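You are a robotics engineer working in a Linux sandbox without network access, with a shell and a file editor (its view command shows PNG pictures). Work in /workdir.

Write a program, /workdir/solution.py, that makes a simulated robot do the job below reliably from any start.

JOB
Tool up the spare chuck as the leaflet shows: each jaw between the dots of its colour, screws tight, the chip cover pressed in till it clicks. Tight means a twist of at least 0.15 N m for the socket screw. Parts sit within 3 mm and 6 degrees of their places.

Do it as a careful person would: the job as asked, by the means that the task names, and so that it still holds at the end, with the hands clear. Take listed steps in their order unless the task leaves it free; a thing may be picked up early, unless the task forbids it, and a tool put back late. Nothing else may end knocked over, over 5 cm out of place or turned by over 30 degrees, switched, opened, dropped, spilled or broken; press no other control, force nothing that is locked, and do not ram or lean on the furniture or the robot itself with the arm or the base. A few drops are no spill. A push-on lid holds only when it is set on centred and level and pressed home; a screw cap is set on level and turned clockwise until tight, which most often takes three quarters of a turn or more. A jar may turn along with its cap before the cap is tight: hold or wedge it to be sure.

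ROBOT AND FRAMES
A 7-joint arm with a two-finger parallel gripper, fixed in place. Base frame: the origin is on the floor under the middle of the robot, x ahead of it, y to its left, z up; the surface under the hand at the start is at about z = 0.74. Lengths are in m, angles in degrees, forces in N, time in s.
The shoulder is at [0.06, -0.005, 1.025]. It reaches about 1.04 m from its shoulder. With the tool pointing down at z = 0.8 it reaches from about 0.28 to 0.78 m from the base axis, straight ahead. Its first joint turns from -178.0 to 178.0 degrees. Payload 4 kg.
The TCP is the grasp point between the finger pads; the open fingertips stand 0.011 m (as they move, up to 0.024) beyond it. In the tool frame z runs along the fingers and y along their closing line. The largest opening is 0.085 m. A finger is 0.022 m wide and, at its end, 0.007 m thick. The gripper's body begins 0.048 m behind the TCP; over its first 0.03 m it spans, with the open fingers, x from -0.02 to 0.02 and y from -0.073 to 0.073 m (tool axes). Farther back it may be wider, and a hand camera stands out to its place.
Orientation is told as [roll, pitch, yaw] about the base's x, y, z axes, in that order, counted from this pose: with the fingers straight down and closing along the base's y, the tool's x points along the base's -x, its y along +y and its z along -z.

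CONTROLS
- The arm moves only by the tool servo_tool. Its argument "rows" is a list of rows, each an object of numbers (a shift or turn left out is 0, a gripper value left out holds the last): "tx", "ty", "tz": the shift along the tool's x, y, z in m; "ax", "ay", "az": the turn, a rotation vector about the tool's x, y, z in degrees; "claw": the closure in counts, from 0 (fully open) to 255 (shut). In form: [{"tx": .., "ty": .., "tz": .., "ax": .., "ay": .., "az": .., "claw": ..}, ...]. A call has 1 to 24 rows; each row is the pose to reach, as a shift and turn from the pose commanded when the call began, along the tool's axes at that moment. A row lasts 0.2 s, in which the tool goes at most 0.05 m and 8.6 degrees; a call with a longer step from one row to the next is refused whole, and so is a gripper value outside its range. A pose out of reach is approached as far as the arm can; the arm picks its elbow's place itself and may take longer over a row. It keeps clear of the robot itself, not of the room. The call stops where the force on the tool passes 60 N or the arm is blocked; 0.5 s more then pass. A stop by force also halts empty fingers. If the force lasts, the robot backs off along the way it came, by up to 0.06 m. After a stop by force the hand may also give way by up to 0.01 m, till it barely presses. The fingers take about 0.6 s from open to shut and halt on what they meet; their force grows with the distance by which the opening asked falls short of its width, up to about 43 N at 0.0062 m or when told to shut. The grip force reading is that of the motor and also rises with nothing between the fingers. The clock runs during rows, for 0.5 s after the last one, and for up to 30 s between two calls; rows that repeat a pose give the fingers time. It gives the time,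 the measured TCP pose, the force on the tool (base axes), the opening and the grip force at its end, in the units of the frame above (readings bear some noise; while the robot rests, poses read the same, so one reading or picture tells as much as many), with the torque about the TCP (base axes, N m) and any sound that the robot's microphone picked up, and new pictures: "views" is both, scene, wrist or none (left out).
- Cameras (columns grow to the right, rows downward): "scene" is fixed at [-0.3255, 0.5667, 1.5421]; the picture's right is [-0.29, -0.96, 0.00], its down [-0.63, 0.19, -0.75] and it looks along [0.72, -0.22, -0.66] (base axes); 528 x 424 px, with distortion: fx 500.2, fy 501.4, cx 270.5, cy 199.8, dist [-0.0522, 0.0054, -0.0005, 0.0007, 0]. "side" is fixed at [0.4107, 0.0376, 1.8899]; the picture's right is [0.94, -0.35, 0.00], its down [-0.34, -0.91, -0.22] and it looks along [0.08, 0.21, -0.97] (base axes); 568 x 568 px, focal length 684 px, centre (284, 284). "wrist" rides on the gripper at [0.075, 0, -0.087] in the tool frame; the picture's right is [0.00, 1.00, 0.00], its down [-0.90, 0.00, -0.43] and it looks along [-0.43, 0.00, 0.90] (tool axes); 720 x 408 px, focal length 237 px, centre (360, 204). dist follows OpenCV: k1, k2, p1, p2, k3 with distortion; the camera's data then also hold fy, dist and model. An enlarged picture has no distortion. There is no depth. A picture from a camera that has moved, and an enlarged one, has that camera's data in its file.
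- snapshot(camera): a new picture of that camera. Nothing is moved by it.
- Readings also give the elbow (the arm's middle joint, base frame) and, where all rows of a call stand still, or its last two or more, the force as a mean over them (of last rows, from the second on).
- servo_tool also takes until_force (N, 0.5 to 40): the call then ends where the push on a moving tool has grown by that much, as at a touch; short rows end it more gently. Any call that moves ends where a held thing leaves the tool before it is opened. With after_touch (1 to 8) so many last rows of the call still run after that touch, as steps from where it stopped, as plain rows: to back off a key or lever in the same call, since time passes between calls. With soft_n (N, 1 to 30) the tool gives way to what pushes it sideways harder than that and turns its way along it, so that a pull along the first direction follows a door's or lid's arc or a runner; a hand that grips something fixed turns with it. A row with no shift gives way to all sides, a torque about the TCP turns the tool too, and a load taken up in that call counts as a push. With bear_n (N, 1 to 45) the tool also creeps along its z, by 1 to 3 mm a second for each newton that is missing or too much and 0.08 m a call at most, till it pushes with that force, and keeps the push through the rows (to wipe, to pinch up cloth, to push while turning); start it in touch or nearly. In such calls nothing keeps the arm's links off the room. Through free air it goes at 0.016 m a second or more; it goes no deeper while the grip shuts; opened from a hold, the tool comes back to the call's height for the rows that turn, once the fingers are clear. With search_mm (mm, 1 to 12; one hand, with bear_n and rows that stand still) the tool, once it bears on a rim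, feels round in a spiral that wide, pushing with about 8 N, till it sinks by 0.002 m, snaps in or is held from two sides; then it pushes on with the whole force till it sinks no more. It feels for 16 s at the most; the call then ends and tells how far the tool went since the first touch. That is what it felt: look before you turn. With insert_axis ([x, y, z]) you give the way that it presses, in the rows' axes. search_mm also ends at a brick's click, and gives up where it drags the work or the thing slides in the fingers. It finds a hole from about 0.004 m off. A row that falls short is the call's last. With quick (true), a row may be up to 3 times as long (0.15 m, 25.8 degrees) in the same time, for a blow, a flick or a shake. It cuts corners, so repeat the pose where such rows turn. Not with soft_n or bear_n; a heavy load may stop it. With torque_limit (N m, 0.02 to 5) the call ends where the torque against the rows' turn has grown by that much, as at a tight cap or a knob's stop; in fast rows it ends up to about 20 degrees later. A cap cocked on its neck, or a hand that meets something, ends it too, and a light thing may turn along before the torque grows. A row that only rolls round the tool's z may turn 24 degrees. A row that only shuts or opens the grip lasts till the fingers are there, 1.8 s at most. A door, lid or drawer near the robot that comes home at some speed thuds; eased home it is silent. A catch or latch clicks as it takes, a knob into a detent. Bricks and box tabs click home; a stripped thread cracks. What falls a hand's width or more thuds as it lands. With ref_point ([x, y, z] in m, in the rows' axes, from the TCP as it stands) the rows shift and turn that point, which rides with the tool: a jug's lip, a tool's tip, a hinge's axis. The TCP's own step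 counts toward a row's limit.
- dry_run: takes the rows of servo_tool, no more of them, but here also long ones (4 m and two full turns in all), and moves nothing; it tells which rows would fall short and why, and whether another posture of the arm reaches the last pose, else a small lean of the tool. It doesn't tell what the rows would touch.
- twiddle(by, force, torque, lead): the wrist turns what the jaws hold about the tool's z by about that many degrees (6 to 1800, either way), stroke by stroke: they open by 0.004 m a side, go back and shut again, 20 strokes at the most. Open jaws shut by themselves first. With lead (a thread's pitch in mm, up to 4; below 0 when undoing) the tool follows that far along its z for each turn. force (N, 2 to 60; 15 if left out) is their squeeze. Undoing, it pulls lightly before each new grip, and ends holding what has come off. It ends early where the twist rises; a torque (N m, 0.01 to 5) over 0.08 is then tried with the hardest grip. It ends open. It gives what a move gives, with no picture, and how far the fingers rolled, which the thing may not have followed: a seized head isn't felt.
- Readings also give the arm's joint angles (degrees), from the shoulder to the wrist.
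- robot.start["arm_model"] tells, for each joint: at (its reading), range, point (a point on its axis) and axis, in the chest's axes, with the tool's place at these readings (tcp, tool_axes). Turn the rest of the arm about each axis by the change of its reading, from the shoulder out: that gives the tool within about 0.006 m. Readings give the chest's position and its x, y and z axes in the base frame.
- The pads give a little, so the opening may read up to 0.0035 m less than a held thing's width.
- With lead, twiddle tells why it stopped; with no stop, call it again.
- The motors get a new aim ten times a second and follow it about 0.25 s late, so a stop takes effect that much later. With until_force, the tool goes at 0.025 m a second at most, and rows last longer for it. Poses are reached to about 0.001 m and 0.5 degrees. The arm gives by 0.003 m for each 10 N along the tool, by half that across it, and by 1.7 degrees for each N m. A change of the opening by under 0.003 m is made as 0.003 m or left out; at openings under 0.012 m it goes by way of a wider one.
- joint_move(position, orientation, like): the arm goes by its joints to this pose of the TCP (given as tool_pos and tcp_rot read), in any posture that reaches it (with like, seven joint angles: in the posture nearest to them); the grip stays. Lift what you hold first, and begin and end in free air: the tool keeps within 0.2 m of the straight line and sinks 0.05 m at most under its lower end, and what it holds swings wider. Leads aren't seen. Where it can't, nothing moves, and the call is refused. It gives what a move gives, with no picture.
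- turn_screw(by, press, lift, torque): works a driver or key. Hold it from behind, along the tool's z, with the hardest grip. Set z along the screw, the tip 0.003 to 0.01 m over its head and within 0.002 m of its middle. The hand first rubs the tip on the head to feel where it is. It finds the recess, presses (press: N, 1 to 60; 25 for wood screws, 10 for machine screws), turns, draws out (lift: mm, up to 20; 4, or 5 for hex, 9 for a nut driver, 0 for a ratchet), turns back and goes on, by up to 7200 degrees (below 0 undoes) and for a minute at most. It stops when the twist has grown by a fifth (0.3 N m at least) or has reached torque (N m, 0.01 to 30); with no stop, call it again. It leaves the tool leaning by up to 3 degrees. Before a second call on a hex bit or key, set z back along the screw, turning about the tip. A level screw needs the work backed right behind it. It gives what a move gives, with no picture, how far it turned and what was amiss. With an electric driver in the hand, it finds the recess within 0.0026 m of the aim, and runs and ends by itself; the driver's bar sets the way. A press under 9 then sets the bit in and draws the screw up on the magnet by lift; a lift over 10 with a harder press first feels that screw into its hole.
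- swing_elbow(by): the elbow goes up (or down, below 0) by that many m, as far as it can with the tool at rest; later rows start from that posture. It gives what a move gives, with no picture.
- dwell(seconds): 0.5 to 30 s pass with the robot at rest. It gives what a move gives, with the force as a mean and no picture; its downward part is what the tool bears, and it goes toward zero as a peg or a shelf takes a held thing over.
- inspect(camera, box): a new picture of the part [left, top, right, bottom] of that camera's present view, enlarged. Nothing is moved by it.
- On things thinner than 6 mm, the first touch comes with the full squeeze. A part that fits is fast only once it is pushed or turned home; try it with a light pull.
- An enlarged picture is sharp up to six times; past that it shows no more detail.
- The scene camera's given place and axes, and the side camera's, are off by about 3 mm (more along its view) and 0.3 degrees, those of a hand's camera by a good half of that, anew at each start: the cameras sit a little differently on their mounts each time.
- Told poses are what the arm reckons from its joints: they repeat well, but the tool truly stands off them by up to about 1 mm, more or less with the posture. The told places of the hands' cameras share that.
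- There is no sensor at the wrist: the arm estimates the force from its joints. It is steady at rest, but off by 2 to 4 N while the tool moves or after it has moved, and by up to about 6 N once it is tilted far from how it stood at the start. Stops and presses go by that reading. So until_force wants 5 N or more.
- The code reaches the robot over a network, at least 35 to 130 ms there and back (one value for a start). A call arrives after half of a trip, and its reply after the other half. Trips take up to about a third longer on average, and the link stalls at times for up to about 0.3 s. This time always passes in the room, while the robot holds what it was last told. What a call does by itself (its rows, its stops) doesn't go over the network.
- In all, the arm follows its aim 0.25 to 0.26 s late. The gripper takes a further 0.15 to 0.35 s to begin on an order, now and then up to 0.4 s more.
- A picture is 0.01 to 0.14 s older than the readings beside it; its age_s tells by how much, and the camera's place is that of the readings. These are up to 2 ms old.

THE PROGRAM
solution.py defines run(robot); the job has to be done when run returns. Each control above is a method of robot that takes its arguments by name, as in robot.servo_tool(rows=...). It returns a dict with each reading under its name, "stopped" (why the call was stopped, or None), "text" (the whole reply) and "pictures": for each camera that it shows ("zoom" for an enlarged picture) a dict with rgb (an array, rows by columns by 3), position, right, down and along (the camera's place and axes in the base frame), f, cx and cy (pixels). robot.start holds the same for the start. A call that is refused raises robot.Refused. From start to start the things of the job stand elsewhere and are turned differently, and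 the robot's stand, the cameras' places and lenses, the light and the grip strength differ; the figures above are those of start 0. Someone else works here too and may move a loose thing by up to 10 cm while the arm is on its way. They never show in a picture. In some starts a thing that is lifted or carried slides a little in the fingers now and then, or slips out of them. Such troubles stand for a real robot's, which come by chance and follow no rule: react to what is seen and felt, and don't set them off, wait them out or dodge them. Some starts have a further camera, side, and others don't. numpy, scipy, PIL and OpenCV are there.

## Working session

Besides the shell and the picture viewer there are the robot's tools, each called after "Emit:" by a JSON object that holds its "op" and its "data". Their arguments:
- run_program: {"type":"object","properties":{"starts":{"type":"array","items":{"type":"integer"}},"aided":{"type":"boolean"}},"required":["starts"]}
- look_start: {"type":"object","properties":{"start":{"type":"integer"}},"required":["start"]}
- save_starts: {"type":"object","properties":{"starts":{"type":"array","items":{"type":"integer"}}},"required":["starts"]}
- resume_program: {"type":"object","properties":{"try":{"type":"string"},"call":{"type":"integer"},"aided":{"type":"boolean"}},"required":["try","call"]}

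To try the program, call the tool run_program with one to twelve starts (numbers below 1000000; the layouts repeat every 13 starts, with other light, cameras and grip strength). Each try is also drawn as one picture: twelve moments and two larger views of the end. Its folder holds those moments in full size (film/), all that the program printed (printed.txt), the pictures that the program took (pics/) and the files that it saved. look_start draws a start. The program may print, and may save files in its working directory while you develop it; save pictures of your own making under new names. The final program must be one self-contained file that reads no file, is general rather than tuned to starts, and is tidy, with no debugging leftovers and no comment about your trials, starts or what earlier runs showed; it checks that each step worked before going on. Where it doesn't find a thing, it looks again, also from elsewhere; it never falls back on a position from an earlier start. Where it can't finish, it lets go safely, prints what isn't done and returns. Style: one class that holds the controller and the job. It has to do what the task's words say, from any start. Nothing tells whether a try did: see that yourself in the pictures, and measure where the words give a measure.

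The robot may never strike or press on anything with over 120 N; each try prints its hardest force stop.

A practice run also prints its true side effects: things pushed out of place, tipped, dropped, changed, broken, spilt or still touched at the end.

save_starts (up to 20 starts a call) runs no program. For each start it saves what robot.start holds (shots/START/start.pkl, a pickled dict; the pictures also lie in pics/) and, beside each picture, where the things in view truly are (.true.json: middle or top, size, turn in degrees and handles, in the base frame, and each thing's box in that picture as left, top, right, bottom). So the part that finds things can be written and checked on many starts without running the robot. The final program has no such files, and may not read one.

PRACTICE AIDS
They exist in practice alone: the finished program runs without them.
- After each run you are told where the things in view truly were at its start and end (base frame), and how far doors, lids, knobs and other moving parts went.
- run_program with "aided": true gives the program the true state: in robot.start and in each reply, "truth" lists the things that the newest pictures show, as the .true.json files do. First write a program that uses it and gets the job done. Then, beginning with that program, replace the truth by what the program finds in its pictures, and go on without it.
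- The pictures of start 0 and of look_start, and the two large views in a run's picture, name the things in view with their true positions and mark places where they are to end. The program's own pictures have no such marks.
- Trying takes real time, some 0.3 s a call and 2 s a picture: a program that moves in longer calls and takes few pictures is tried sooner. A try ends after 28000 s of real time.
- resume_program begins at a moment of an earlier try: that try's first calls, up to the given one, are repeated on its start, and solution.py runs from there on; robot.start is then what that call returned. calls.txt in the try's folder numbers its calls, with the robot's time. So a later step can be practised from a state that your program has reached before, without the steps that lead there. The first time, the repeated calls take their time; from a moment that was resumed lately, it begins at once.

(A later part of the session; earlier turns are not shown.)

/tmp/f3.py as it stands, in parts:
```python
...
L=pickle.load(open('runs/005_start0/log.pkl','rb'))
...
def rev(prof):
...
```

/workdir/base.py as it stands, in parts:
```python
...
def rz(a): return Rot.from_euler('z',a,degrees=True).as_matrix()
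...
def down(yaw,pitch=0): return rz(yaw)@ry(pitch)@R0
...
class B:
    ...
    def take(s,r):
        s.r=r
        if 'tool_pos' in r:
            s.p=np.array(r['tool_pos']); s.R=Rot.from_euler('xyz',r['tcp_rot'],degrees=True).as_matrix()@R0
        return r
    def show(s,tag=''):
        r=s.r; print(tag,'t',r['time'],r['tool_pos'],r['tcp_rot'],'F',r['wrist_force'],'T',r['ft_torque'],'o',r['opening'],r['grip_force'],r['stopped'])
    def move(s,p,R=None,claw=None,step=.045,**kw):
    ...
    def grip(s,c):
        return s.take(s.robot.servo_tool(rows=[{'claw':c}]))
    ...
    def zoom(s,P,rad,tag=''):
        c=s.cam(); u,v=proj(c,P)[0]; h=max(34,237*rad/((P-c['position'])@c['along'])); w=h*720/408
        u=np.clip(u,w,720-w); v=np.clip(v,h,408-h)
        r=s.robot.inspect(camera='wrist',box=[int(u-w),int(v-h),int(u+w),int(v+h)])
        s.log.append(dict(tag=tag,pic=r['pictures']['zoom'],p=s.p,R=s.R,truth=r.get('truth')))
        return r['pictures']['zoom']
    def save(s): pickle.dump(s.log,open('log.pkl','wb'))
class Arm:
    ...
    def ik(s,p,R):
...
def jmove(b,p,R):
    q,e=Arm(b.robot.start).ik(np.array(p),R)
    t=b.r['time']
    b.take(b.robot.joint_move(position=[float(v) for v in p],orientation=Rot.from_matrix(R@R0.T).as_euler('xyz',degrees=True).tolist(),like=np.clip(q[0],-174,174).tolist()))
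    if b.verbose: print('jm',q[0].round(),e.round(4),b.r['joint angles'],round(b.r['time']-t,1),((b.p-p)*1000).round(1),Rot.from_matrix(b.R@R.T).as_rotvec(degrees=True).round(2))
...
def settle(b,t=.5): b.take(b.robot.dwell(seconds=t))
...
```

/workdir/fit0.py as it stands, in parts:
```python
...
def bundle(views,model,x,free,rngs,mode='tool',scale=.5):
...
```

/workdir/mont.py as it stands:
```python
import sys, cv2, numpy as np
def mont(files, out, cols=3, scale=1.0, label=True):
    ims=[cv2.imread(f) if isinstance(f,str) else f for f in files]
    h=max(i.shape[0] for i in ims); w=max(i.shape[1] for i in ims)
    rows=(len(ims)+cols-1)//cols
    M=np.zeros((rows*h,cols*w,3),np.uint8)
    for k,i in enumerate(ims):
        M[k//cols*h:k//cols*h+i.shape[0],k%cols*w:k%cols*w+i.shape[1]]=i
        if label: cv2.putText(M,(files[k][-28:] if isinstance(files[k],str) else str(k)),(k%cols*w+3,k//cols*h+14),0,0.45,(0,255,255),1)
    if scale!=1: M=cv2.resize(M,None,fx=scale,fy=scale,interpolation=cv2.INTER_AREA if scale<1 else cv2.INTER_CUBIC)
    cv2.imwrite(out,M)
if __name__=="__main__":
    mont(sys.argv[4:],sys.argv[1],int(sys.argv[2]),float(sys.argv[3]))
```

View /tmp/a.png

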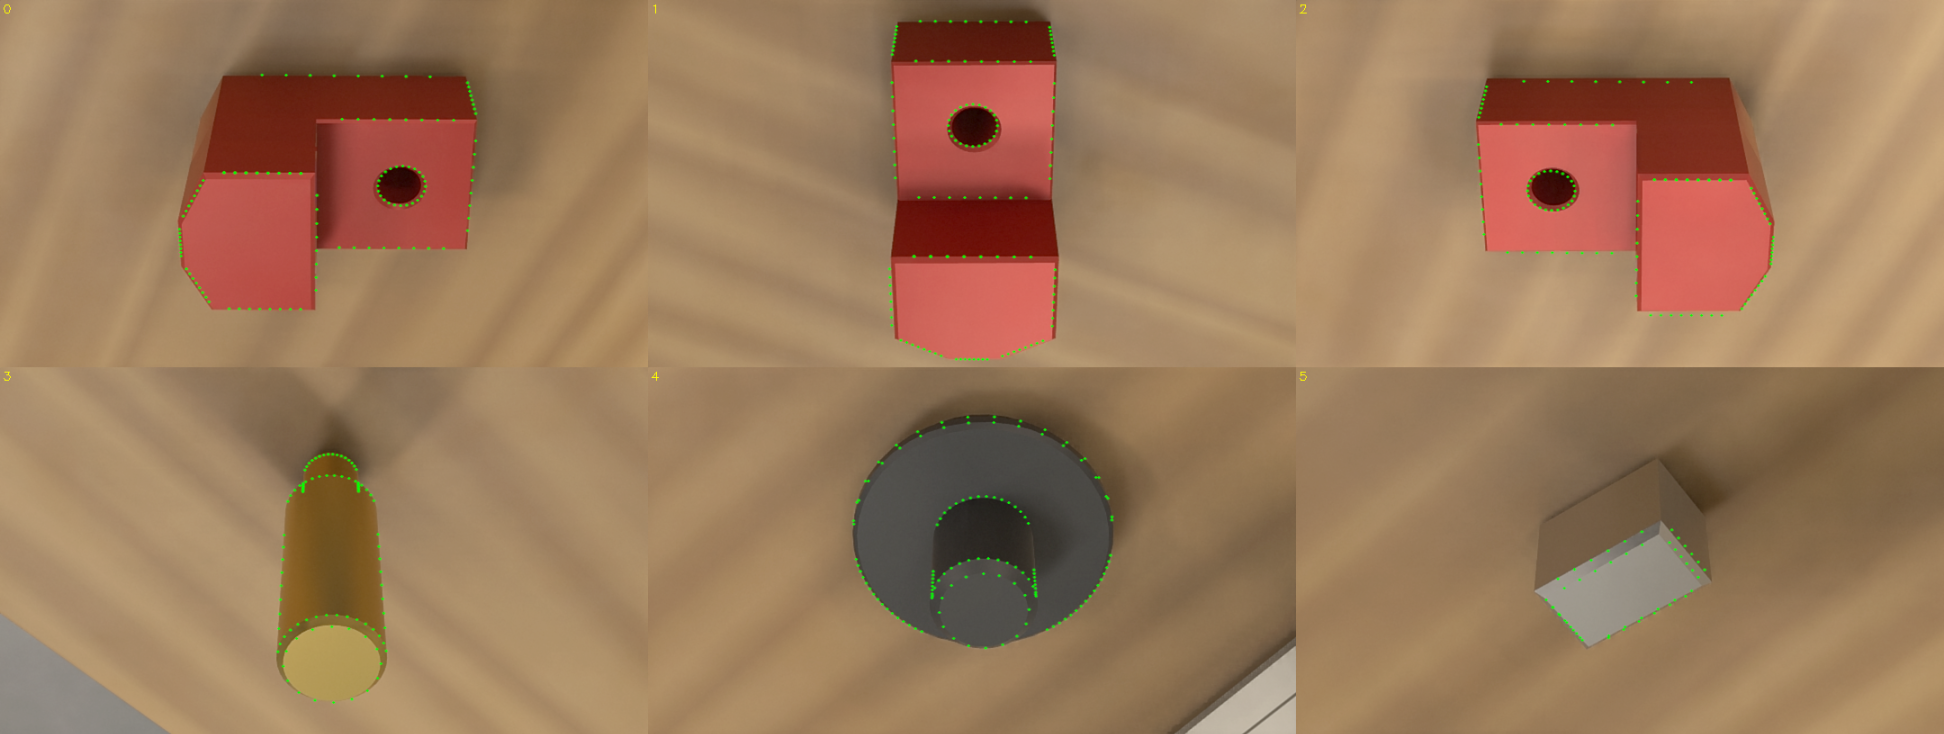

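```bash
cd /workdir; stat -c '%y %n' runs/005_start0/solution.py runs/005_start0/film.png runs/005_start0/pics/000_scene.png; cat > /tmp/f4.py <<'E'
exec(open('/tmp/f3.py').read().split("x=dict(H,x=320")[0])
exec("def rev"+open('/tmp/f3.py').read().split("def rev")[1].split("post=rev")[0])
m=rev(lambda x:[('c',6.3,x['H'],100,260),('c',6.5,x['H']-8,-70,70),('s',6.5,x['H']-7,x['H']-1)])
x=dict(H,x=626,y=57,z=745.5,H=33)
x,_=bundle([L[30],L[27],L[28]],m,x,['x','y'],[12,6,3]); x,_=bundle([L[30],L[27],L[28]],m,x,['x','y','H'],[3,2])
E
python3 /tmp/f4.py
cat >> base.py <<'E'
def exact(b,p,R=None,n=3,tol=.00015):
    R=b.R if R is None else R; o=[]
    for i in range(n):
        b.move(p,R); e=(b.p-p)*1000; a=Rot.from_matrix(b.R@R.T).as_rotvec(degrees=True); o.append((e.round(1).tolist(),a.round(1).tolist()))
        if np.linalg.norm(e)<tol*1000 and np.linalg.norm(a)<.15: break
    if b.verbose: print('  exact',o)
B.exact=exact
def lin(b,d,step=.005,extra={},**kw):
    n=int(np.ceil(np.linalg.norm(d)/step)); d=b.R.T@np.array(d)
    b.take(b.robot.servo_tool(rows=[dict(tx=d[0]*k/n,ty=d[1]*k/n,tz=d[2]*k/n,**extra) for k in range(1,n+1)],**kw))
B.lin=lin
def tip(w): return .011+.93*(np.sqrt(.057**2-(w/2-.005)**2)-.043)
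def cl(w): return int(round(255*(1-w/.0851)))
def extra(b): print('   |',[l for l in b.r['text'].split('\n') if not l.startswith(('time','tool_pos','tcp_rot','wrist_f','ft_t','opening','grip_f','joint a','elbow','chest'))])
B.extra=extra
E
cat base.py > solution.py; cat >> solution.py <<'E'
def run(robot):
    b=B(robot); b.verbose=True
    C=np.array([.50193,.3611,.81])
    def go(p,R):
        b.move([*b.p[:2],.93]); b.move([*p[:2],.93],R); b.move(p,R)
    def pick(xy,ztip,w,yaw,tag):
        R=down(yaw); p=np.array([*xy,ztip+tip(w)]); b.grip(cl(w+.02)); go(p+[0,0,.015],R); b.exact(p,R)
        b.grip(255); b.show(tag+' grip'); b.lin([0,0,.05],.01); b.settle(); b.show('lift'); b.zoom(b.p+[0,0,-.025],.03,tag)
    def put(xy,ztip,w,yaw,tag,up=.012,f=8):
        R=down(yaw); p=np.array([*xy,ztip+tip(w)+up]); go(p+[0,0,.01],R); b.exact(p,R); b.show('hover'); b.zoom(b.p+[0,0,-.03],.03,tag)
        b.lin([0,0,-up-.005],.002,until_force=f); b.show(tag+' down %.1f'%((b.p[2]-ztip-tip(w))*1000)); b.extra()
    def leave(w,tag):
        b.grip(cl(w+.008)); b.show('open'); b.lin([0,0,.04],.01); b.zoom(b.p+[0,0,-.06],.03,tag)
        print([(t['name'],t['centre'],t['yaw'],t['tilt']) for t in b.log[-1]['truth'] or [] if np.hypot(*(t['centre']-C)[:2])<.09])
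    b.jmove([.42,.4,.95],down(-60))
    pick([.44244,.56254],.755,.016,-60,'cover')
    put(C[:2],.81-.0075+.015,.016,-45,'cover')
    for f in (10,20,30):
        b.take(robot.servo_tool(rows=[{}]*5,bear_n=f)); b.show('bear %d'%f); b.extra()
    leave(.016,'cover')
    pick([.25858,.33405],.7495,.012,34.72-90,'key')
    put((C+rz(45)@[.04,0,0])[:2],.812+.0095,.012,-45,'key'); leave(.012,'key')
    pick((np.array([.32511,.45201,0])+rz(66.56)@[-.024,0,0])[:2],.752,.03,66.56-180,'jaw')
    put((C+rz(45)@[.042,0,0])[:2],.82+.012,.03,45-180,'jaw'); leave(.03,'jaw')
    e=rz(45-180)@[-.007,0,0]
    pick((np.array([.6259,.0569,0])+e)[:2],.772,.013,45-180,'screw')
    put((C+rz(45)@[.066,0,0]+e)[:2],.82+.026,.013,45-180,'screw',up=.022)
    b.save()
E
```

```text
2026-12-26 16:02:05.881088118 +0000 runs/005_start0/solution.py
1970-01-01 00:00:00.000000000 +0000 runs/005_start0/film.png
1970-01-01 00:00:00.000000000 +0000 runs/005_start0/pics/000_scene.png
med 0.319 125 {'x': 625.9, 'y': 57.73}
med 0.144 119 {'x': 626.19, 'y': 57.43, 'H': 32.44}
```

```bash
cd /workdir; sed -i 's/\.6259,\.0569/.62619,.05743/' solution.py
```

```text
(no output)
```

Emit:
{"op": "run_program", "data": {"starts": [0], "aided": true}}

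```text
start 0: the program ran to its end; ended at 104 s after 89 calls; force stops 0; side effects: jaw screw is still touched; picture: runs/006_start0/film.png
truly, at the start (base frame, m): jaw key middle [0.259, 0.334, 0.748], turned 35.0 degrees; top jaw middle [0.32, 0.439, 0.758], turned 67.0 degrees; stop post middle [0.772, 0.071, 0.765], turned -73.0 degrees; jaw key middle [0.532, 0.49, 0.748], turned 172.0 degrees; top jaw middle [0.337, 0.628, 0.758], turned 34.0 degrees; stop post middle [0.51, 0.042, 0.765], turned 150.0 degrees; jaw key middle [0.319, 0.309, 0.748], turned 139.0 degrees; top jaw middle [0.288, 0.73, 0.758], turned 172.0 degrees; stop post middle [0.622, -0.013, 0.765], turned -53.0 degrees; socket screw middle [0.395, 0.216, 0.745], turned 88.0 degrees; socket screw middle [0.484, 0.232, 0.745], turned -83.0 degrees; socket screw middle [0.626, 0.057, 0.762], turned -45.0 degrees; chip cover middle [0.443, 0.562, 0.755], turned -66.0 degrees; t-handle hex key middle [0.698, 0.268, 0.803], turned -26.0 degrees; chuck parts holder middle [0.611, 0.115, 0.75], turned -45.0 degrees; hex key holder middle [0.698, 0.268, 0.76], turned -26.0 degrees
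truly, at the end (base frame, m): jaw key middle [0.53, 0.389, 0.821], turned 45.0 degrees; top jaw middle [0.54, 0.398, 0.838], turned 45.0 degrees; stop post middle [0.772, 0.071, 0.765], turned -73.0 degrees; jaw key middle [0.532, 0.49, 0.748], turned 172.0 degrees; top jaw middle [0.337, 0.628, 0.758], turned 34.0 degrees; stop post middle [0.51, 0.042, 0.765], turned 150.0 degrees; jaw key middle [0.319, 0.309, 0.748], turned 139.0 degrees; top jaw middle [0.288, 0.73, 0.758], turned 172.0 degrees; stop post middle [0.622, -0.013, 0.765], turned -53.0 degrees; socket screw middle [0.395, 0.216, 0.745], turned 88.0 degrees; socket screw middle [0.484, 0.232, 0.745], turned -83.0 degrees; socket screw middle [0.549, 0.407, 0.836], turned -47.0 degrees; chip cover middle [0.502, 0.361, 0.817], turned -51.0 degrees; leaflet middle [0.631, 0.598, 0.873], turned -42.0 degrees; t-handle hex key middle [0.698, 0.268, 0.803], turned -26.0 degrees; hex key holder middle [0.698, 0.268, 0.76], turned -26.0 degrees
ped in row 7: the force on the tool changed by as much as was asked; the commanded pose now lies on the row's line, as far along as the tool got"]
open t 54.7 [0.5301, 0.3895, 0.8519] [0.4, -0.2, -45.0] F [0.8, 0.8, 0.2] T [-0.23, 0.11, 0.2] o 0.0196 0.1 None
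[('jaw key', [0.53, 0.389, 0.821], 45.0, 0), ('chip cover', [0.502, 0.361, 0.817], -51.0, 0)]
  exact [([-0.2, -0.3, 0.4], [-0.1, -0.3, 0.1]), ([-0.4, -0.2, -1.1], [-0.0, 0.2, 0.1]), ([0.5, -0.6, 0.4], [-0.1, -0.2, -0.4])]
jaw grip t 66.9 [0.316, 0.43, 0.7757] [0.2, 0.1, -113.7] F [1.2, -0.2, -0.5] T [0.13, 0.11, 0.02] o 0.0301 42.9 None
lift t 69.5 [0.3159, 0.43, 0.8258] [0.2, 0.1, -113.7] F [1.8, 0.1, -1.2] T [0.07, 0.08, 0.26] o 0.0301 42.5 None
  exact [([-0.6, 0.2, -0.9], [0.2, 0.2, 0.1]), ([0.6, -0.4, 0.4], [0.2, 0.2, -0.0]), ([0.5, 0.3, 0.0], [-0.4, -0.1, 0.0])]
hover t 75.8 [0.5321, 0.3911, 0.8672] [0.4, -0.2, -135.0] F [0.4, 0.3, -1.3] T [-0.04, 0.05, 0.05] o 0.0301 42.5 None
jaw down 0.6 t 78.5 [0.5318, 0.3911, 0.8558] [0.2, 0.1, -135.0] F [0.8, -0.5, 1.3] T [0.07, 0.18, 0.16] o 0.0301 42.8 stopped in row 9: the force on the tool changed by as much as was asked; the commanded pose now lies on the row's line, as far along as the tool got
   | ["joints allow a turn about the tool's z of: [210.0, -190.0]", "stopped in row 9: the force on the tool changed by as much as was asked; the commanded pose now lies on the row's line, as far along as the tool got"]
open t 79.7 [0.5318, 0.3912, 0.8558] [0.2, 0.1, -135.0] F [1.0, 0.1, 0.9] T [0.07, 0.18, 0.15] o 0.0385 0.0 None
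[('jaw key', [0.53, 0.389, 0.821], 45.0, 0), ('top jaw', [0.539, 0.398, 0.838], 45.0, 0), ('chip cover', [0.502, 0.361, 0.817], -51.0, 0)]
  exact [([0.3, -0.6, 0.7], [0.3, -0.1, 0.0]), ([-0.6, 0.9, -0.5], [-0.2, 0.1, 0.0]), ([-0.2, -0.3, -0.4], [-0.2, 0.1, 0.0])]
screw grip t 90.3 [0.631, 0.062, 0.7956] [0.1, -0.2, -135.0] F [1.3, 1.0, -0.5] T [-0.23, 0.34, 0.13] o 0.0133 42.2 None
lift t 93.1 [0.6309, 0.0619, 0.846] [0.1, -0.2, -135.0] F [1.1, 0.3, -1.1] T [-0.01, 0.12, -0.05] o 0.0133 43.2 None
  exact [([0.5, -0.5, -0.7], [0.0, 0.0, -0.1]), ([-0.6, -0.4, -0.2], [-0.1, 0.1, -0.1]), ([-0.1, 0.3, -0.4], [-0.2, 0.2, 0.4])]
hover t 100.4 [0.5534, 0.413, 0.8916] [0.0, -0.3, -134.6] F [1.4, 1.1, -0.9] T [-0.16, 0.28, 0.06] o 0.0133 43.0 None
screw down -0.8 t 103.8 [0.5534, 0.4127, 0.8692] [0.0, -0.2, -134.6] F [0.7, -1.1, 5.4] T [-0.23, 0.32, 0.12] o 0.0133 43.9 None
   | ["joints allow a turn about the tool's z of: [200.0, -180.0]"]
```

```bash
cd /workdir; d=$(ls -d runs/* | tail -1); cat $d/printed.txt | cut -c1-260; python3 mont.py /tmp/a.png 3 0.8 $d/pics/*zoom.png; tail -3 $d/calls.txt
```

```text
jm [48. 35.  0. 75. -0. 70. 72.] [0.] [48.9, 35.5, 1.9, 74.6, -1.2, 70.2, 73.0] 4.3 [0.  0.8 0.3] [-0.1   0.17 -0.1 ]
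  exact [([-0.2, -0.6, 0.2], [-0.1, 0.2, -0.2]), ([0.4, 0.5, -0.0], [-0.2, -0.2, 0.2]), ([0.3, -0.2, -0.2], [-0.3, -0.1, 0.1])]
cover grip t 13.2 [0.4427, 0.562, 0.7778] [-0.4, 0.1, -59.9] F [1.6, 0.4, 0.6] T [0.2, 0.25, 0.1] o 0.0161 43.1 None
lift t 15.8 [0.4422, 0.5615, 0.8277] [-0.4, 0.1, -59.9] F [1.5, -0.1, -1.5] T [-0.09, 0.21, -0.02] o 0.0161 42.8 None
  exact [([-0.1, 0.8, 0.6], [0.1, -0.1, 0.3]), ([0.6, -0.1, -0.2], [-0.4, -0.1, -0.2]), ([0.2, -0.2, 0.1], [0.1, -0.1, -0.2])]
hover t 23.3 [0.5021, 0.3609, 0.8535] [0.2, 0.0, -45.2] F [1.0, -0.9, 0.7] T [0.27, 0.18, 0.16] o 0.0161 42.5 None
cover down -0.6 t 25.8 [0.5024, 0.3607, 0.8408] [0.2, 0.1, -44.8] F [0.5, -0.3, 7.3] T [-0.26, 0.25, 0.11] o 0.0161 42.7 None
   | ["joints allow a turn about the tool's z of: [310.0, -110.0]"]
bear 10 t 27.4 [0.5025, 0.3607, 0.8407] [0.2, 0.0, -44.8] F [0.5, -1.4, 10.3] T [-0.28, 0.24, 0.11] o 0.0161 42.5 None
   | ['mean force: [0.69, -1.16, 9.56]', "joints allow a turn about the tool's z of: [310.0, -110.0]"]
bear 20 t 29.0 [0.5025, 0.3607, 0.8405] [0.3, 0.1, -44.8] F [-1.9, -3.8, 19.5] T [-0.29, 0.39, 0.1] o 0.0161 42.9 None
   | ['mean force: [-1.63, -3.37, 17.72]', "joints allow a turn about the tool's z of: [310.0, -110.0]"]
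bear 30 t 30.5 [0.5024, 0.3606, 0.838] [0.4, 0.1, -44.7] F [-4.5, -6.6, 28.8] T [-0.19, 0.34, 0.23] o 0.0161 42.5 None
   | ['mean force: [-4.29, -6.39, 26.84]', "joints allow a turn about the tool's z of: [310.0, -110.0]", 'heard: snap']
open t 31.9 [0.5021, 0.3608, 0.8372] [0.2, 0.1, -44.7] F [-0.6, -0.4, 0.7] T [-0.07, 0.04, 0.13] o 0.0241 0.0 None
[('chip cover', [0.502, 0.361, 0.817], -51.0, 0)]
  exact [([0.4, 0.3, 0.3], [0.3, 0.3, -0.0]), ([0.0, -0.2, -0.0], [0.1, -0.1, -0.0]), ([0.0, 0.0, 0.1], [0.1, -0.2, -0.0])]
key grip t 42.0 [0.2586, 0.3341, 0.7737] [0.2, 0.0, -55.3] F [-0.5, 0.9, -0.8] T [0.05, 0.04, 0.15] o 0.0119 43.5 None
lift t 44.6 [0.2587, 0.334, 0.8236] [0.2, 0.0, -55.3] F [0.7, 0.1, -0.1] T [-0.07, 0.05, 0.19] o 0.0119 42.9 None
  exact [([-0.7, 0.6, 0.3], [-0.2, 0.1, -0.0]), ([0.6, 0.2, -0.1], [-0.2, 0.2, 0.0]), ([-0.0, 0.0, -0.8], [0.1, -0.4, 0.0])]
hover t 51.5 [0.5302, 0.3894, 0.8567] [0.4, -0.2, -45.0] F [0.5, 1.2, -0.8] T [-0.01, -0.15, 0.17] o 0.0119 42.4 None
key down 6.4 t 53.5 [0.5301, 0.3895, 0.8519] [0.4, -0.2, -45.0] F [0.4, 0.6, 0.7] T [-0.23, 0.11, 0.19] o 0.0119 42.9 stopped in row 7: the force on the tool changed by as much as was asked; the commanded pose now lies on the row's line, as far along as the to
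   | ["joints allow a turn about the tool's z of: [300.0, -100.0]", "stopped in row 7: the force on the tool changed by as much as was asked; the commanded pose now lies on the row's line, as far along as the tool got"]
open t 54.7 [0.5301, 0.3895, 0.8519] [0.4, -0.2, -45.0] F [0.8, 0.8, 0.2] T [-0.23, 0.11, 0.2] o 0.0196 0.1 None
[('jaw key', [0.53, 0.389, 0.821], 45.0, 0), ('chip cover', [0.502, 0.361, 0.817], -51.0, 0)]
  exact [([-0.2, -0.3, 0.4], [-0.1, -0.3, 0.1]), ([-0.4, -0.2, -1.1], [-0.0, 0.2, 0.1]), ([0.5, -0.6, 0.4], [-0.1, -0.2, -0.4])]
jaw grip t 66.9 [0.316, 0.43, 0.7757] [0.2, 0.1, -113.7] F [1.2, -0.2, -0.5] T [0.13, 0.11, 0.02] o 0.0301 42.9 None
lift t 69.5 [0.3159, 0.43, 0.8258] [0.2, 0.1, -113.7] F [1.8, 0.1, -1.2] T [0.07, 0.08, 0.26] o 0.0301 42.5 None
  exact [([-0.6, 0.2, -0.9], [0.2, 0.2, 0.1]), ([0.6, -0.4, 0.4], [0.2, 0.2, -0.0]), ([0.5, 0.3, 0.0], [-0.4, -0.1, 0.0])]
hover t 75.8 [0.5321, 0.3911, 0.8672] [0.4, -0.2, -135.0] F [0.4, 0.3, -1.3] T [-0.04, 0.05, 0.05] o 0.0301 42.5 None
jaw down 0.6 t 78.5 [0.5318, 0.3911, 0.8558] [0.2, 0.1, -135.0] F [0.8, -0.5, 1.3] T [0.07, 0.18, 0.16] o 0.0301 42.8 stopped in row 9: the force on the tool changed by as much as was asked; the commanded pose now lies on the row's line, as far along as the to
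   | ["joints allow a turn about the tool's z of: [210.0, -190.0]", "stopped in row 9: the force on the tool changed by as much as was asked; the commanded pose now lies on the row's line, as far along as the tool got"]
open t 79.7 [0.5318, 0.3912, 0.8558] [0.2, 0.1, -135.0] F [1.0, 0.1, 0.9] T [0.07, 0.18, 0.15] o 0.0385 0.0 None
[('jaw key', [0.53, 0.389, 0.821], 45.0, 0), ('top jaw', [0.539, 0.398, 0.838], 45.0, 0), ('chip cover', [0.502, 0.361, 0.817], -51.0, 0)]
  exact [([0.3, -0.6, 0.7], [0.3, -0.1, 0.0]), ([-0.6, 0.9, -0.5], [-0.2, 0.1, 0.0]), ([-0.2, -0.3, -0.4], [-0.2, 0.1, 0.0])]
screw grip t 90.3 [0.631, 0.062, 0.7956] [0.1, -0.2, -135.0] F [1.3, 1.0, -0.5] T [-0.23, 0.34, 0.13] o 0.0133 42.2 None
lift t 93.1 [0.6309, 0.0619, 0.846] [0.1, -0.2, -135.0] F [1.1, 0.3, -1.1] T [-0.01, 0.12, -0.05] o 0.0133 43.2 None
  exact [([0.5, -0.5, -0.7], [0.0, 0.0, -0.1]), ([-0.6, -0.4, -0.2], [-0.1, 0.1, -0.1]), ([-0.1, 0.3, -0.4], [-0.2, 0.2, 0.4])]
hover t 100.4 [0.5534, 0.413, 0.8916] [0.0, -0.3, -134.6] F [1.4, 1.1, -0.9] T [-0.16, 0.28, 0.06] o 0.0133 43.0 None
screw down -0.8 t 103.8 [0.5534, 0.4127, 0.8692] [0.0, -0.2, -134.6] F [0.7, -1.1, 5.4] T [-0.23, 0.32, 0.12] o 0.0133 43.9 None
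   | ["joints allow a turn about the tool's z of: [200.0, -180.0]"]
87 100.4 s servo_tool
88 100.4 s inspect
89 103.8 s servo_tool
```

View /tmp/a.png

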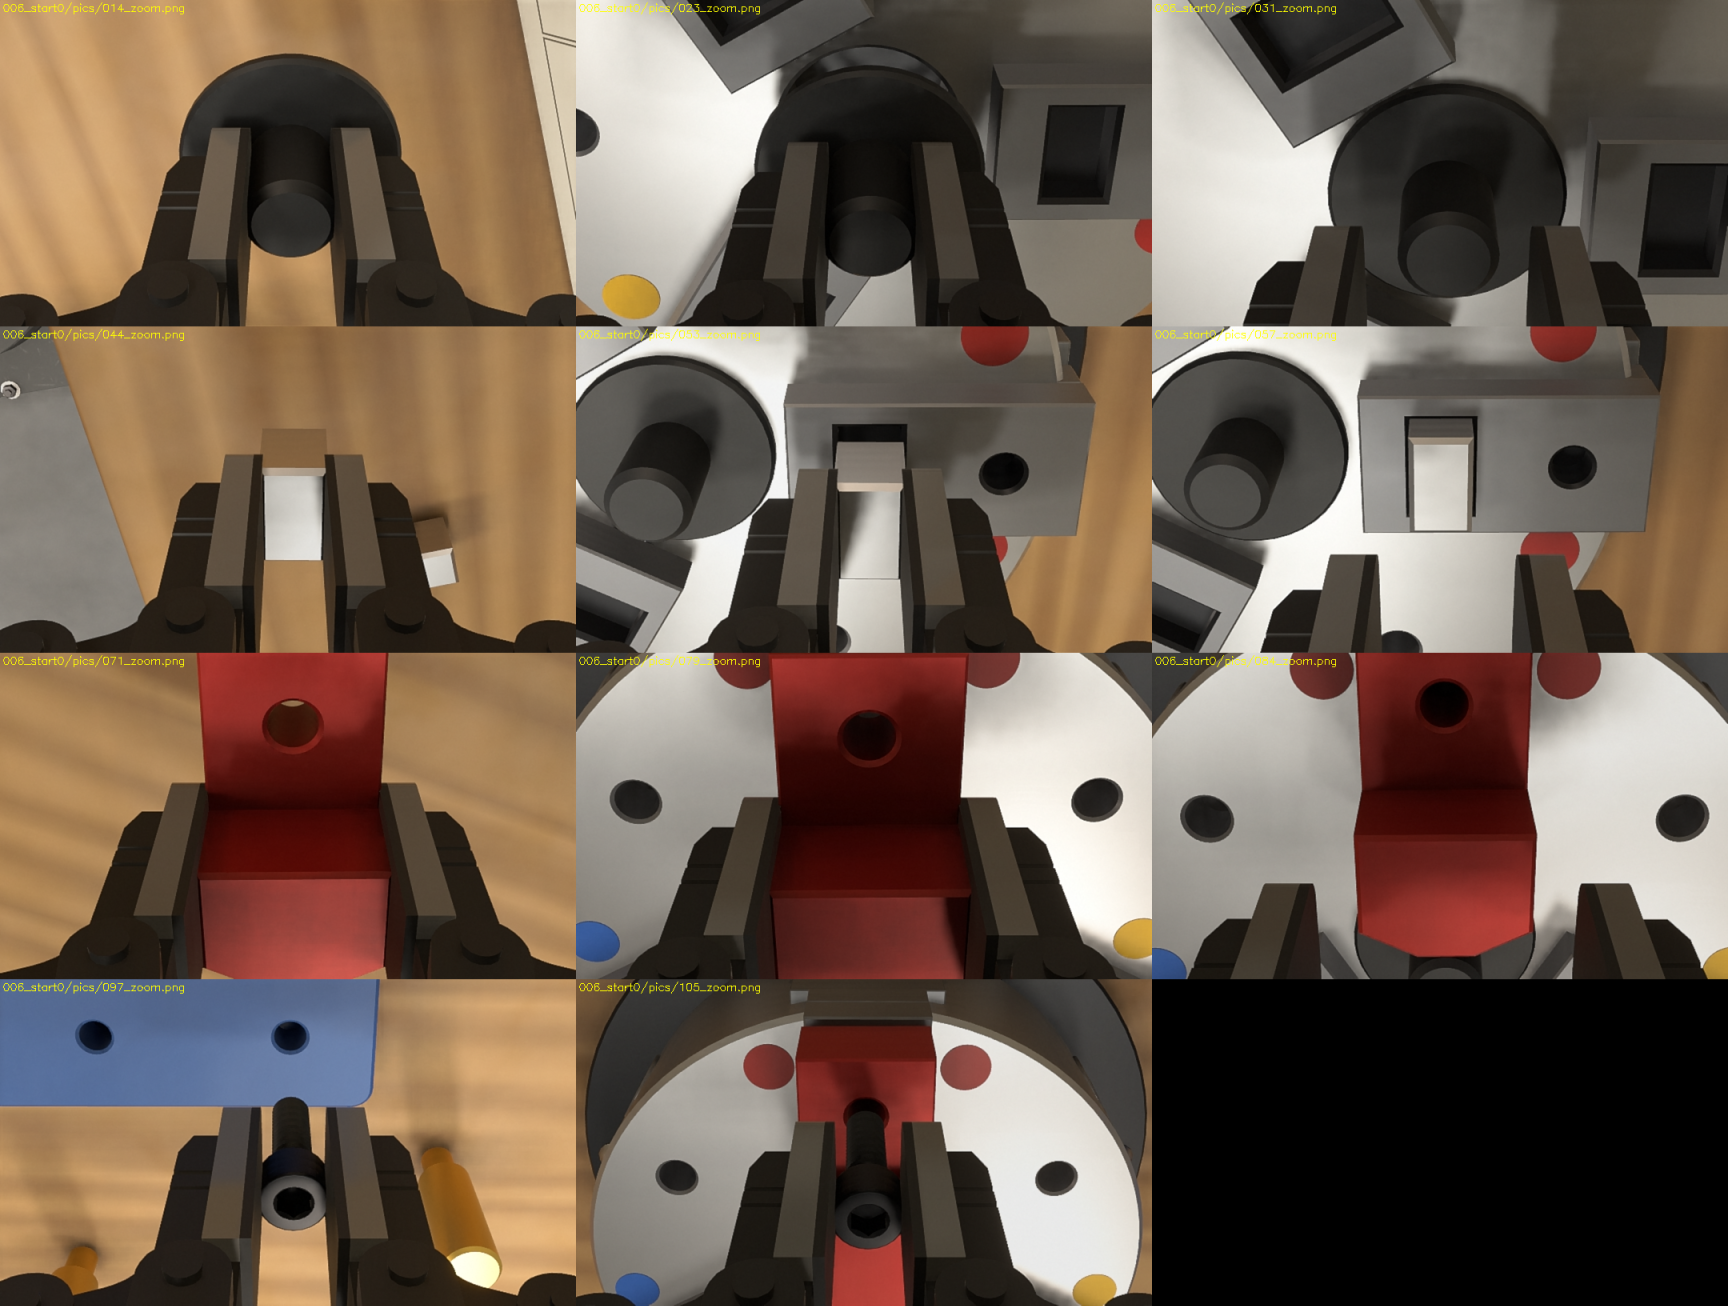

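```bash
cd /workdir; cp solution.py exp1.py; cat >> base.py <<'E'
def travel(b,p,R,quick=False,hold=0):
    q,e=Arm(b.robot.start).ik(np.array(p),R); q=q[0]; q0=np.array(b.r['joint angles'])
    M=b.R.T@R; tw=np.degrees(np.arctan2(M[1,0]-M[0,1],M[0,0]+M[1,1])); want=-(q[6]-q0[6]+q[0]-q0[0]); tw+=360*np.round((want-tw)/360)
    sw=Rot.from_matrix(M@rz(-tw)).as_rotvec(degrees=True); k=2.5 if quick else 1
    n=int(np.ceil(max(1,np.linalg.norm(p-b.p)/.047/k,np.hypot(tw,np.linalg.norm(sw))/8/k)))
    W=[(b.p+(p-b.p)*t,b.R@Rot.from_rotvec(sw*t,degrees=True).as_matrix()@rz(tw*t)) for t in np.arange(1,n+1)/n]+[(p,R)]*hold
    m=7 if quick else 20
    for i in range(0,len(W),m):
        rows=[dict(zip(('tx','ty','tz','ax','ay','az'),map(float,np.r_[b.R.T@(a-b.p),Rot.from_matrix(b.R.T@B_).as_rotvec(degrees=True)]))) for a,B_ in W[i:i+m]]
        b.take(b.robot.servo_tool(rows=rows,quick=quick))
    print('tr',(np.array(b.r['joint angles'])-q).round(),((b.p-p)*1000).round(1),b.r['time'],b.r['stopped'])
B.travel=travel
E
cat base.py > solution.py; cat >> solution.py <<'E'
import sys,time; sys.path.insert(0,'/workdir')
def run(robot):
    t0=time.time(); b=B(robot); arm=Arm(robot.start)
    sc=robot.start['pictures']['scene']; c=sc['position']+sc['along']*(.78-sc['position'][2])/sc['along'][2]
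    a0=np.degrees(np.arctan2(c[1],c[0]-.06)); print('aim',c,a0)
    things={}
    for a in np.arange(-51,52,17)+a0:
        R=down(a-90); p=np.array([.06,0,1.05])+rz(a)@[.58,0,0]
        b.travel(p,R,quick=True,hold=1)
        r=robot.inspect(camera='wrist',box=[148,0,572,240]); b.log.append(dict(tag='survey',pic=r['pictures']['zoom'],p=b.p,R=b.R,truth=r.get('truth')))
        for t in r.get('truth',[]): things[(t['name'],tuple(t['centre']))]=t
    rng=np.random.default_rng(int(abs(a0)*1000))
    for t in sorted(things.values(),key=lambda t:-np.arctan2(t['centre'][1],t['centre'][0])):
        if t['name'] in('leaflet','hex key holder','t-handle hex key','chuck parts holder'): continue
        P=np.array(t['centre']); a=np.degrees(np.arctan2(P[1],P[0]-.06))
        R=down(a+rng.uniform(-100,-20)); p=np.array([P[0],P[1],.89]); d=np.hypot(p[0]-.06,p[1])
        if d>.68: p[:2]-=(rz(a)@[d-.68,0,0])[:2]
        b.travel(p,R,hold=1); b.zoom(P,.045,'close'); b.log[-1]['thing']=t
    b.log.append(dict(tag='things',things=list(things.values())))
    b.save()
    b.travel(np.array([.06,0,.93])+rz(a0)@[.5,0,0],down(a0-150))
    for size,n,kw in ((0,1,{}),(.0003,1,{}),(.001,1,{}),(.01,1,{}),(.01,5,{}),(.004,2,dict(until_force=10))):
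        o=[]
        for k in range(4):
            p=b.p.copy();R=b.R.copy(); d=size*(-1)**k
            b.take(robot.servo_tool(rows=[dict(tx=d*(j+1)/n) for j in range(n)],**kw)); o.append(((R.T@(b.p-p)-[d,0,0])*1000).round(1).tolist())
        print('noise',size,n,kw,o)
    print('real',t0,time.time(),b.r['time'])
E
```

```text
(no output)
```

Emit:
{"op": "run_program", "data": {"starts": [101,102,103,104,105,106,107,108,109,110,111,112], "aided": true}}

```text
start 101: the program ran to its end; ended at 68 s after 66 calls; force stops 0; side effects: none; picture: runs/007_start101/film.png
truly, at the start (base frame, m): jaw key middle [0.558, 0.025, 0.748], turned 45.0 degrees; top jaw middle [0.516, 0.245, 0.758], turned 48.0 degrees; stop post middle [0.716, -0.104, 0.765], turned 92.0 degrees; jaw key middle [0.319, 0.289, 0.748], turned 149.0 degrees; top jaw middle [0.405, 0.314, 0.758], turned -147.0 degrees; stop post middle [0.664, 0.104, 0.765], turned -94.0 degrees; jaw key middle [0.526, 0.352, 0.748], turned -163.0 degrees; top jaw middle [0.423, 0.571, 0.758], turned -35.0 degrees; stop post middle [0.601, 0.009, 0.765], turned -133.0 degrees; socket screw middle [0.526, 0.122, 0.745], turned -178.0 degrees; socket screw middle [0.743, -0.035, 0.762], turned -45.0 degrees; socket screw middle [0.779, -0.072, 0.762], turned -45.0 degrees; chip cover middle [0.511, 0.408, 0.755], turned -52.0 degrees; chuck parts holder middle [0.764, -0.014, 0.75], turned -45.0 degrees
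truly, at the end (base frame, m): jaw key middle [0.558, 0.025, 0.748], turned 45.0 degrees; top jaw middle [0.516, 0.245, 0.758], turned 48.0 degrees; stop post middle [0.716, -0.104, 0.765], turned 92.0 degrees; jaw key middle [0.319, 0.289, 0.748], turned 149.0 degrees; top jaw middle [0.405, 0.314, 0.758], turned -147.0 degrees; stop post middle [0.664, 0.104, 0.765], turned -94.0 degrees; jaw key middle [0.526, 0.352, 0.748], turned -163.0 degrees; top jaw middle [0.423, 0.571, 0.758], turned -35.0 degrees; stop post middle [0.601, 0.009, 0.765], turned -133.0 degrees; socket screw middle [0.526, 0.122, 0.745], turned -178.0 degrees; socket screw middle [0.743, -0.035, 0.762], turned -45.0 degrees; socket screw middle [0.779, -0.072, 0.762], turned -45.0 degrees; chip cover middle [0.511, 0.408, 0.755], turned -52.0 degrees; t-handle hex key middle [0.835, 0.181, 0.803], turned -16.0 degrees; hex key holder middle [0.835, 0.181, 0.76], turned -16.0 degrees; chuck parts holder middle [0.764, -0.014, 0.75], turned -45.0 degrees
aim [0.50757285 0.17131461 0.78      ] 20.945028650372105
tr [-145.  -95.  -82.   14.  -62.   19.  -20.] [-27.2  58.5   1.1] 5.7 None
tr [-159.  -89. -112.   -1.  -46.   11.   25.] [-0.2  0.6 -0.5] 7.5 None
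tr [-160.  -89. -112.   -2.  -46.   11.   24.] [ 0.2 -1.5  0.4] 9.5 None
tr [-160.  -88. -115.   -1.  -44.   10.   24.] [-0.8  0.3 -0.1] 10.8 None
tr [-161.  -88. -116.   -2.  -43.   10.   23.] [ 0.4 -0.2  0.1] 12.2 None
tr [-161.  -86. -119.   -1.  -41.    9.   23.] [ 0.9 -0.1  0.2] 14.2 None
tr [-161.  -86. -120.   -2.  -40.    9.   22.] [-1.   0.9 -0.1] 15.7 None
tr [-168. -125. -125.   -1.  -48.    8.   18.] [-0.8  1.   0.5] 18.5 None
tr [-139.  -59. -114.   -1.  -39.   13.   42.] [-0.4  0.   0.2] 21.1 None
tr [-162. -103. -131.   -1.  -39.    9.   24.] [ 0.  -0.5 -1.5] 22.9 None
tr [-144.  -77. -113.   -1.  -45.   17.   42.] [0.  0.8 0.6] 25.4 None
tr [-162.  -95. -137.   -1.  -33.    7.   23.] [ 0.6 -0.6  0.1] 28.0 None
tr [-153.  -82. -127.   -1.  -38.   10.   32.] [-0.1  0.1 -0.3] 29.8 None
tr [-148.  -78. -119.   -1.  -42.   14.   38.] [ 0.1  0.1 -0.5] 31.7 None
tr [-159. -108. -119.   -1.  -49.   14.   28.] [ 0.3 -0.7  0.9] 33.4 None
tr [-149.  -81. -118.   -1.  -43.   15.   37.] [-0.7  0.9 -0.5] 35.0 None
tr [-155.  -88. -127.   -2.  -39.   11.   31.] [ 0.7 -0.2 -0.2] 36.9 None
tr [-171. -125. -132.   -1.  -42.    6.   15.] [-0.2 -0.6  0.4] 38.6 None
tr [-170. -127. -127.   -1.  -47.    8.   16.] [ 0.3 -0.3  0.8] 39.7 None
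tr [-166. -122. -122.   -1.  -50.   10.   20.] [-0.5  0.5  0.2] 41.6 None
tr [-144.  -85. -101.   -1.  -52.   21.   43.] [ 1.  -0.7 -1.2] 44.6 None
noise 0 1 {} [[-0.6, -1.6, -0.0], [-0.1, 0.1, -0.1], [0.0, -0.0, 0.1], [0.0, 0.0, 0.0]]
noise 0.0003 1 {} [[0.5, 0.5, 0.2], [0.3, -0.1, -0.0], [-0.3, 0.0, -0.1], [0.4, 0.1, 0.1]]
noise 0.001 1 {} [[-1.1, -0.1, -0.0], [0.9, 0.1, 0.0], [-0.9, -0.1, -0.0], [0.9, 0.1, 0.0]]
noise 0.01 1 {} [[-0.7, -0.2, 0.7], [0.5, 0.2, -0.2], [0.1, -0.3, -0.4], [-0.0, 0.1, 0.0]]
noise 0.01 5 {} [[0.3, -0.6, 0.1], [0.0, 0.7, -0.3], [-0.3, -0.5, -0.1], [0.3, 0.6, 0.6]]
noise 0.004 2 {'until_force': 10} [[-0.3, 0.2, -0.2], [-0.2, -0.7, -0.7], [-0.2, 0.6, 0.2], [0.7, -0.1, 0.2]]
real 1798302113.8613172 1798302232.7180016 67.8

start 102: the program ran to its end; ended at 61 s after 65 calls; force stops 0; side effects: none; picture: runs/007_start102/film.png
truly, at the start (base frame, m): jaw key middle [0.424, 0.304, 0.748], turned 61.0 degrees; top jaw middle [0.419, 0.423, 0.758], turned 62.0 degrees; stop post middle [0.543, 0.476, 0.765], turned 150.0 degrees; jaw key middle [0.594, 0.453, 0.748], turned -68.0 degrees; top jaw middle [0.369, 0.496, 0.758], turned -146.0 degrees; stop post middle [0.557, 0.459, 0.748], turned 170.0 degrees; jaw key middle [0.33, 0.291, 0.748], turned 51.0 degrees; top jaw middle [0.26, 0.49, 0.758], turned 70.0 degrees; stop post middle [0.404, 0.235, 0.765], turned -172.0 degrees; socket screw middle [0.46, 0.14, 0.745], turned 127.0 degrees; socket screw middle [0.621, 0.082, 0.762], turned -46.0 degrees; socket screw middle [0.657, 0.045, 0.762], turned -46.0 degrees; chip cover middle [0.519, 0.562, 0.755], turned -53.0 degrees; t-handle hex key middle [0.736, 0.252, 0.803], turned -66.0 degrees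; chuck parts holder middle [0.643, 0.103, 0.75], turned -46.0 degrees; hex key holder middle [0.736, 0.252, 0.76], turned -66.0 degrees
truly, at the end (base frame, m): jaw key middle [0.424, 0.304, 0.748], turned 61.0 degrees; top jaw middle [0.419, 0.423, 0.758], turned 62.0 degrees; stop post middle [0.543, 0.476, 0.765], turned 150.0 degrees; jaw key middle [0.594, 0.453, 0.748], turned -68.0 degrees; top jaw middle [0.369, 0.496, 0.758], turned -146.0 degrees; stop post middle [0.557, 0.459, 0.748], turned 170.0 degrees; jaw key middle [0.33, 0.291, 0.748], turned 51.0 degrees; top jaw middle [0.26, 0.49, 0.758], turned 70.0 degrees; stop post middle [0.404, 0.235, 0.765], turned -172.0 degrees; socket screw middle [0.46, 0.14, 0.745], turned 127.0 degrees; socket screw middle [0.621, 0.082, 0.762], turned -46.0 degrees; socket screw middle [0.657, 0.045, 0.762], turned -46.0 degrees; chip cover middle [0.519, 0.562, 0.755], turned -53.0 degrees; t-handle hex key middle [0.736, 0.252, 0.803], turned -66.0 degrees; chuck parts holder middle [0.643, 0.103, 0.75], turned -46.0 degrees; hex key holder middle [0.736, 0.252, 0.76], turned -66.0 degrees
aim [0.60551025 0.29603654 0.78      ] 28.487720190076868
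tr [ 3. -0.  7.  0. -5. -0.  3.] [-0.5 -0.8 -0.3] 2.2 None
tr [ 1. -0.  2.  0. -1. -0.  1.] [-0.   1.7  0.2] 3.7 None
tr [-1. -0. -3.  0.  2. -0. -1.] [-0.4 -0.6 -0.1] 5.2 None
tr [-2.  0. -5. -1.  4.  0. -2.] [ 0.5  0.4 -0.4] 6.5 None
tr [ -4.   1. -10.  -0.   6.   0.  -3.] [-0.1 -0.5  0.8] 8.0 None
tr [ -6.   1. -15.  -1.  10.   1.  -5.] [-0.5  0.8 -1.1] 9.4 None
tr [ -7.   1. -18.  -0.  11.   1.  -6.] [ 0.5 -0.8  0.9] 10.8 None
tr [-16.   4. -29.  -1.  21.   2. -16.] [ 1.1 -0.6 -0.4] 13.2 None
tr [-11.   2. -24.  -1.  18.   2. -12.] [-0.2  0.7  0.5] 14.7 None
tr [ -5.   2. -22.  -1.  20.   1.  -6.] [-0.   0.7 -0.4] 16.4 None
tr [-11.   2. -21.  -0.  16.   1. -12.] [-0.4 -0.5  0.2] 18.1 None
tr [-12.   1. -16.  -1.   9.   0.  -8.] [0.4 0.4 0.5] 19.8 None
tr [ -4.   1. -13.  -0.  11.   0.  -4.] [ 0.3 -0.1 -2.3] 22.2 None
tr [ -4.   1. -16.  -1.  14.   1.  -5.] [ 0.5 -0.2  0.8] 23.5 None
tr [ -4.   1. -15.  -1.  13.   1.  -5.] [-0.8 -0.2 -0.4] 24.8 None
tr [ -9.   1. -13.  -0.   8.   0.  -7.] [0.4 0.1 0.2] 26.9 None
tr [-14.   1. -19.  -0.  11.   0. -11.] [-0.7  0.6  0.1] 28.4 None
tr [ -9.   1. -12.  -1.   7.   1.  -6.] [ 0.3 -0.3 -0.2] 30.2 None
tr [-3.  0. -5.  0.  4. -0. -3.] [0.  0.2 0.8] 32.1 None
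tr [-0.  0. -1. -0.  1.  0. -1.] [-0.5 -0.1  0.2] 33.6 None
tr [ 9.  0. 14.  1. -8. -0.  7.] [ 0.9 -0.7 -0.2] 36.4 None
noise 0 1 {} [[0.4, -1.5, -0.1], [-0.1, 0.1, -0.1], [-0.0, -0.0, 0.1], [0.0, 0.0, 0.0]]
noise 0.0003 1 {} [[-0.3, 0.0, 0.0], [0.3, 0.0, 0.0], [-0.3, 0.0, 0.0], [0.3, 0.0, 0.0]]
noise 0.001 1 {} [[0.2, 0.6, 0.3], [-0.2, -0.3, -0.4], [0.2, 0.4, 0.4], [-0.4, -0.3, -0.1]]
noise 0.01 1 {} [[-0.2, 0.2, -0.2], [-0.1, -0.4, -0.7], [0.7, 0.2, 0.6], [-0.2, -0.1, 0.1]]
noise 0.01 5 {} [[-0.7, 0.3, 0.3], [0.4, -0.2, -0.7], [0.1, -0.6, 0.6], [0.5, 0.5, -0.8]]
noise 0.004 2 {'until_force': 10} [[-0.2, -0.2, 0.1], [-0.4, 0.2, 0.3], [0.3, -0.1, 0.0], [-0.1, -0.1, -0.1]]
real 1798301978.784123 1798302159.3834088 60.8

start 103: the program ran to its end; ended at 68 s after 66 calls; force stops 0; side effects: none; picture: runs/007_start103/film.png
truly, at the start (base frame, m): jaw key middle [0.287, 0.375, 0.748], turned -135.0 degrees; top jaw middle [0.396, 0.212, 0.758], turned 74.0 degrees; stop post middle [0.501, -0.022, 0.765], turned 61.0 degrees; jaw key middle [0.509, 0.035, 0.748], turned -75.0 degrees; top jaw middle [0.56, 0.351, 0.758], turned 77.0 degrees; stop post middle [0.729, 0.038, 0.765], turned 61.0 degrees; jaw key middle [0.26, 0.229, 0.748], turned -89.0 degrees; top jaw middle [0.351, 0.296, 0.758], turned -95.0 degrees; stop post middle [0.863, -0.164, 0.765], turned 42.0 degrees; socket screw middle [0.75, 0.083, 0.745], turned 43.0 degrees; socket screw middle [0.697, -0.099, 0.762], turned -46.0 degrees; socket screw middle [0.733, -0.136, 0.762], turned -46.0 degrees; chip cover middle [0.526, 0.274, 0.755], turned -48.0 degrees
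truly, at the end (base frame, m): jaw key middle [0.287, 0.375, 0.748], turned -135.0 degrees; top jaw middle [0.396, 0.212, 0.758], turned 74.0 degrees; stop post middle [0.501, -0.022, 0.765], turned 61.0 degrees; jaw key middle [0.509, 0.035, 0.748], turned -75.0 degrees; top jaw middle [0.56, 0.351, 0.758], turned 77.0 degrees; stop post middle [0.729, 0.038, 0.765], turned 61.0 degrees; jaw key middle [0.26, 0.229, 0.748], turned -89.0 degrees; top jaw middle [0.351, 0.296, 0.758], turned -95.0 degrees; stop post middle [0.863, -0.164, 0.765], turned 42.0 degrees; socket screw middle [0.75, 0.083, 0.745], turned 43.0 degrees; socket screw middle [0.697, -0.099, 0.762], turned -46.0 degrees; socket screw middle [0.733, -0.136, 0.762], turned -46.0 degrees; chip cover middle [0.526, 0.274, 0.755], turned -48.0 degrees; chuck parts holder middle [0.719, -0.078, 0.75], turned -46.0 degrees; t-handle hex key middle [0.864, 0.04, 0.803], turned -34.0 degrees; hex key holder middle [0.864, 0.04, 0.76], turned -34.0 degrees
aim [0.48894536 0.12093107 0.78      ] 15.744551260326393
tr [ 12.   1.  30.   1. -19.   2.  11.] [-1.9 -2.4  0.5] 4.5 None
tr [ 11.   1.  26.   1. -17.   1.   9.] [ 0.8  0.5 -0.3] 5.9 None
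tr [  9.   0.  22.   1. -14.   1.   8.] [ 0.1 -1.6  0.5] 8.0 None
tr [  8.   0.  19.   1. -12.   1.   6.] [-0.6  1.  -0.9] 9.3 None
tr [ 5.  0. 12.  0. -8.  0.  4.] [ 0.4 -0.2  0.1] 10.6 None
tr [ 4.  0. 10. -0. -7.  0.  3.] [1.  0.7 0. ] 12.7 None
tr [ 2. -0.  4.  1. -2. -0.  1.] [-1.3 -0.2 -1.3] 13.9 None
tr [-4.  0. -6. -0.  4.  0. -3.] [0.2 0.  0. ] 16.2 None
tr [-0. -0.  0.  0. -0. -0.  0.] [ 0.2 -0.3 -0.2] 18.1 None
tr [-2.  0. -2. -0.  1.  0. -1.] [1. 0. 0.] 19.6 None
tr [  6.   0.  13.   0. -11.   1.   6.] [ 0.  -0.4  0.3] 22.1 None
tr [10. -0. 13.  1. -7. -0.  7.] [-0.3  0.3 -0.5] 24.0 None
tr [ 10.   1.  17.   0. -12.   1.   9.] [-1.   0.1 -1.1] 25.7 None
tr [  4.  -0.  15.   0. -13.   0.   5.] [0.6 1.8 1.1] 28.7 None
tr [ 18.   1.  26.   0. -16.   2.  15.] [ 0.9 -0.9  0.5] 31.6 None
tr [  7.   1.  24.   1. -21.   2.   8.] [-0.3 -0.1  0.2] 33.7 None
tr [ 7. -0. 10.  1. -6. -0.  6.] [-0.3 -0.6 -0.4] 36.4 None
tr [  5.   1.  14.  -1. -11.   1.   6.] [ 0.5  0.4 -0.9] 38.3 None
tr [  6.  -0.  22.   2. -20.   0.   7.] [-0.2  0.3  0.1] 40.9 None
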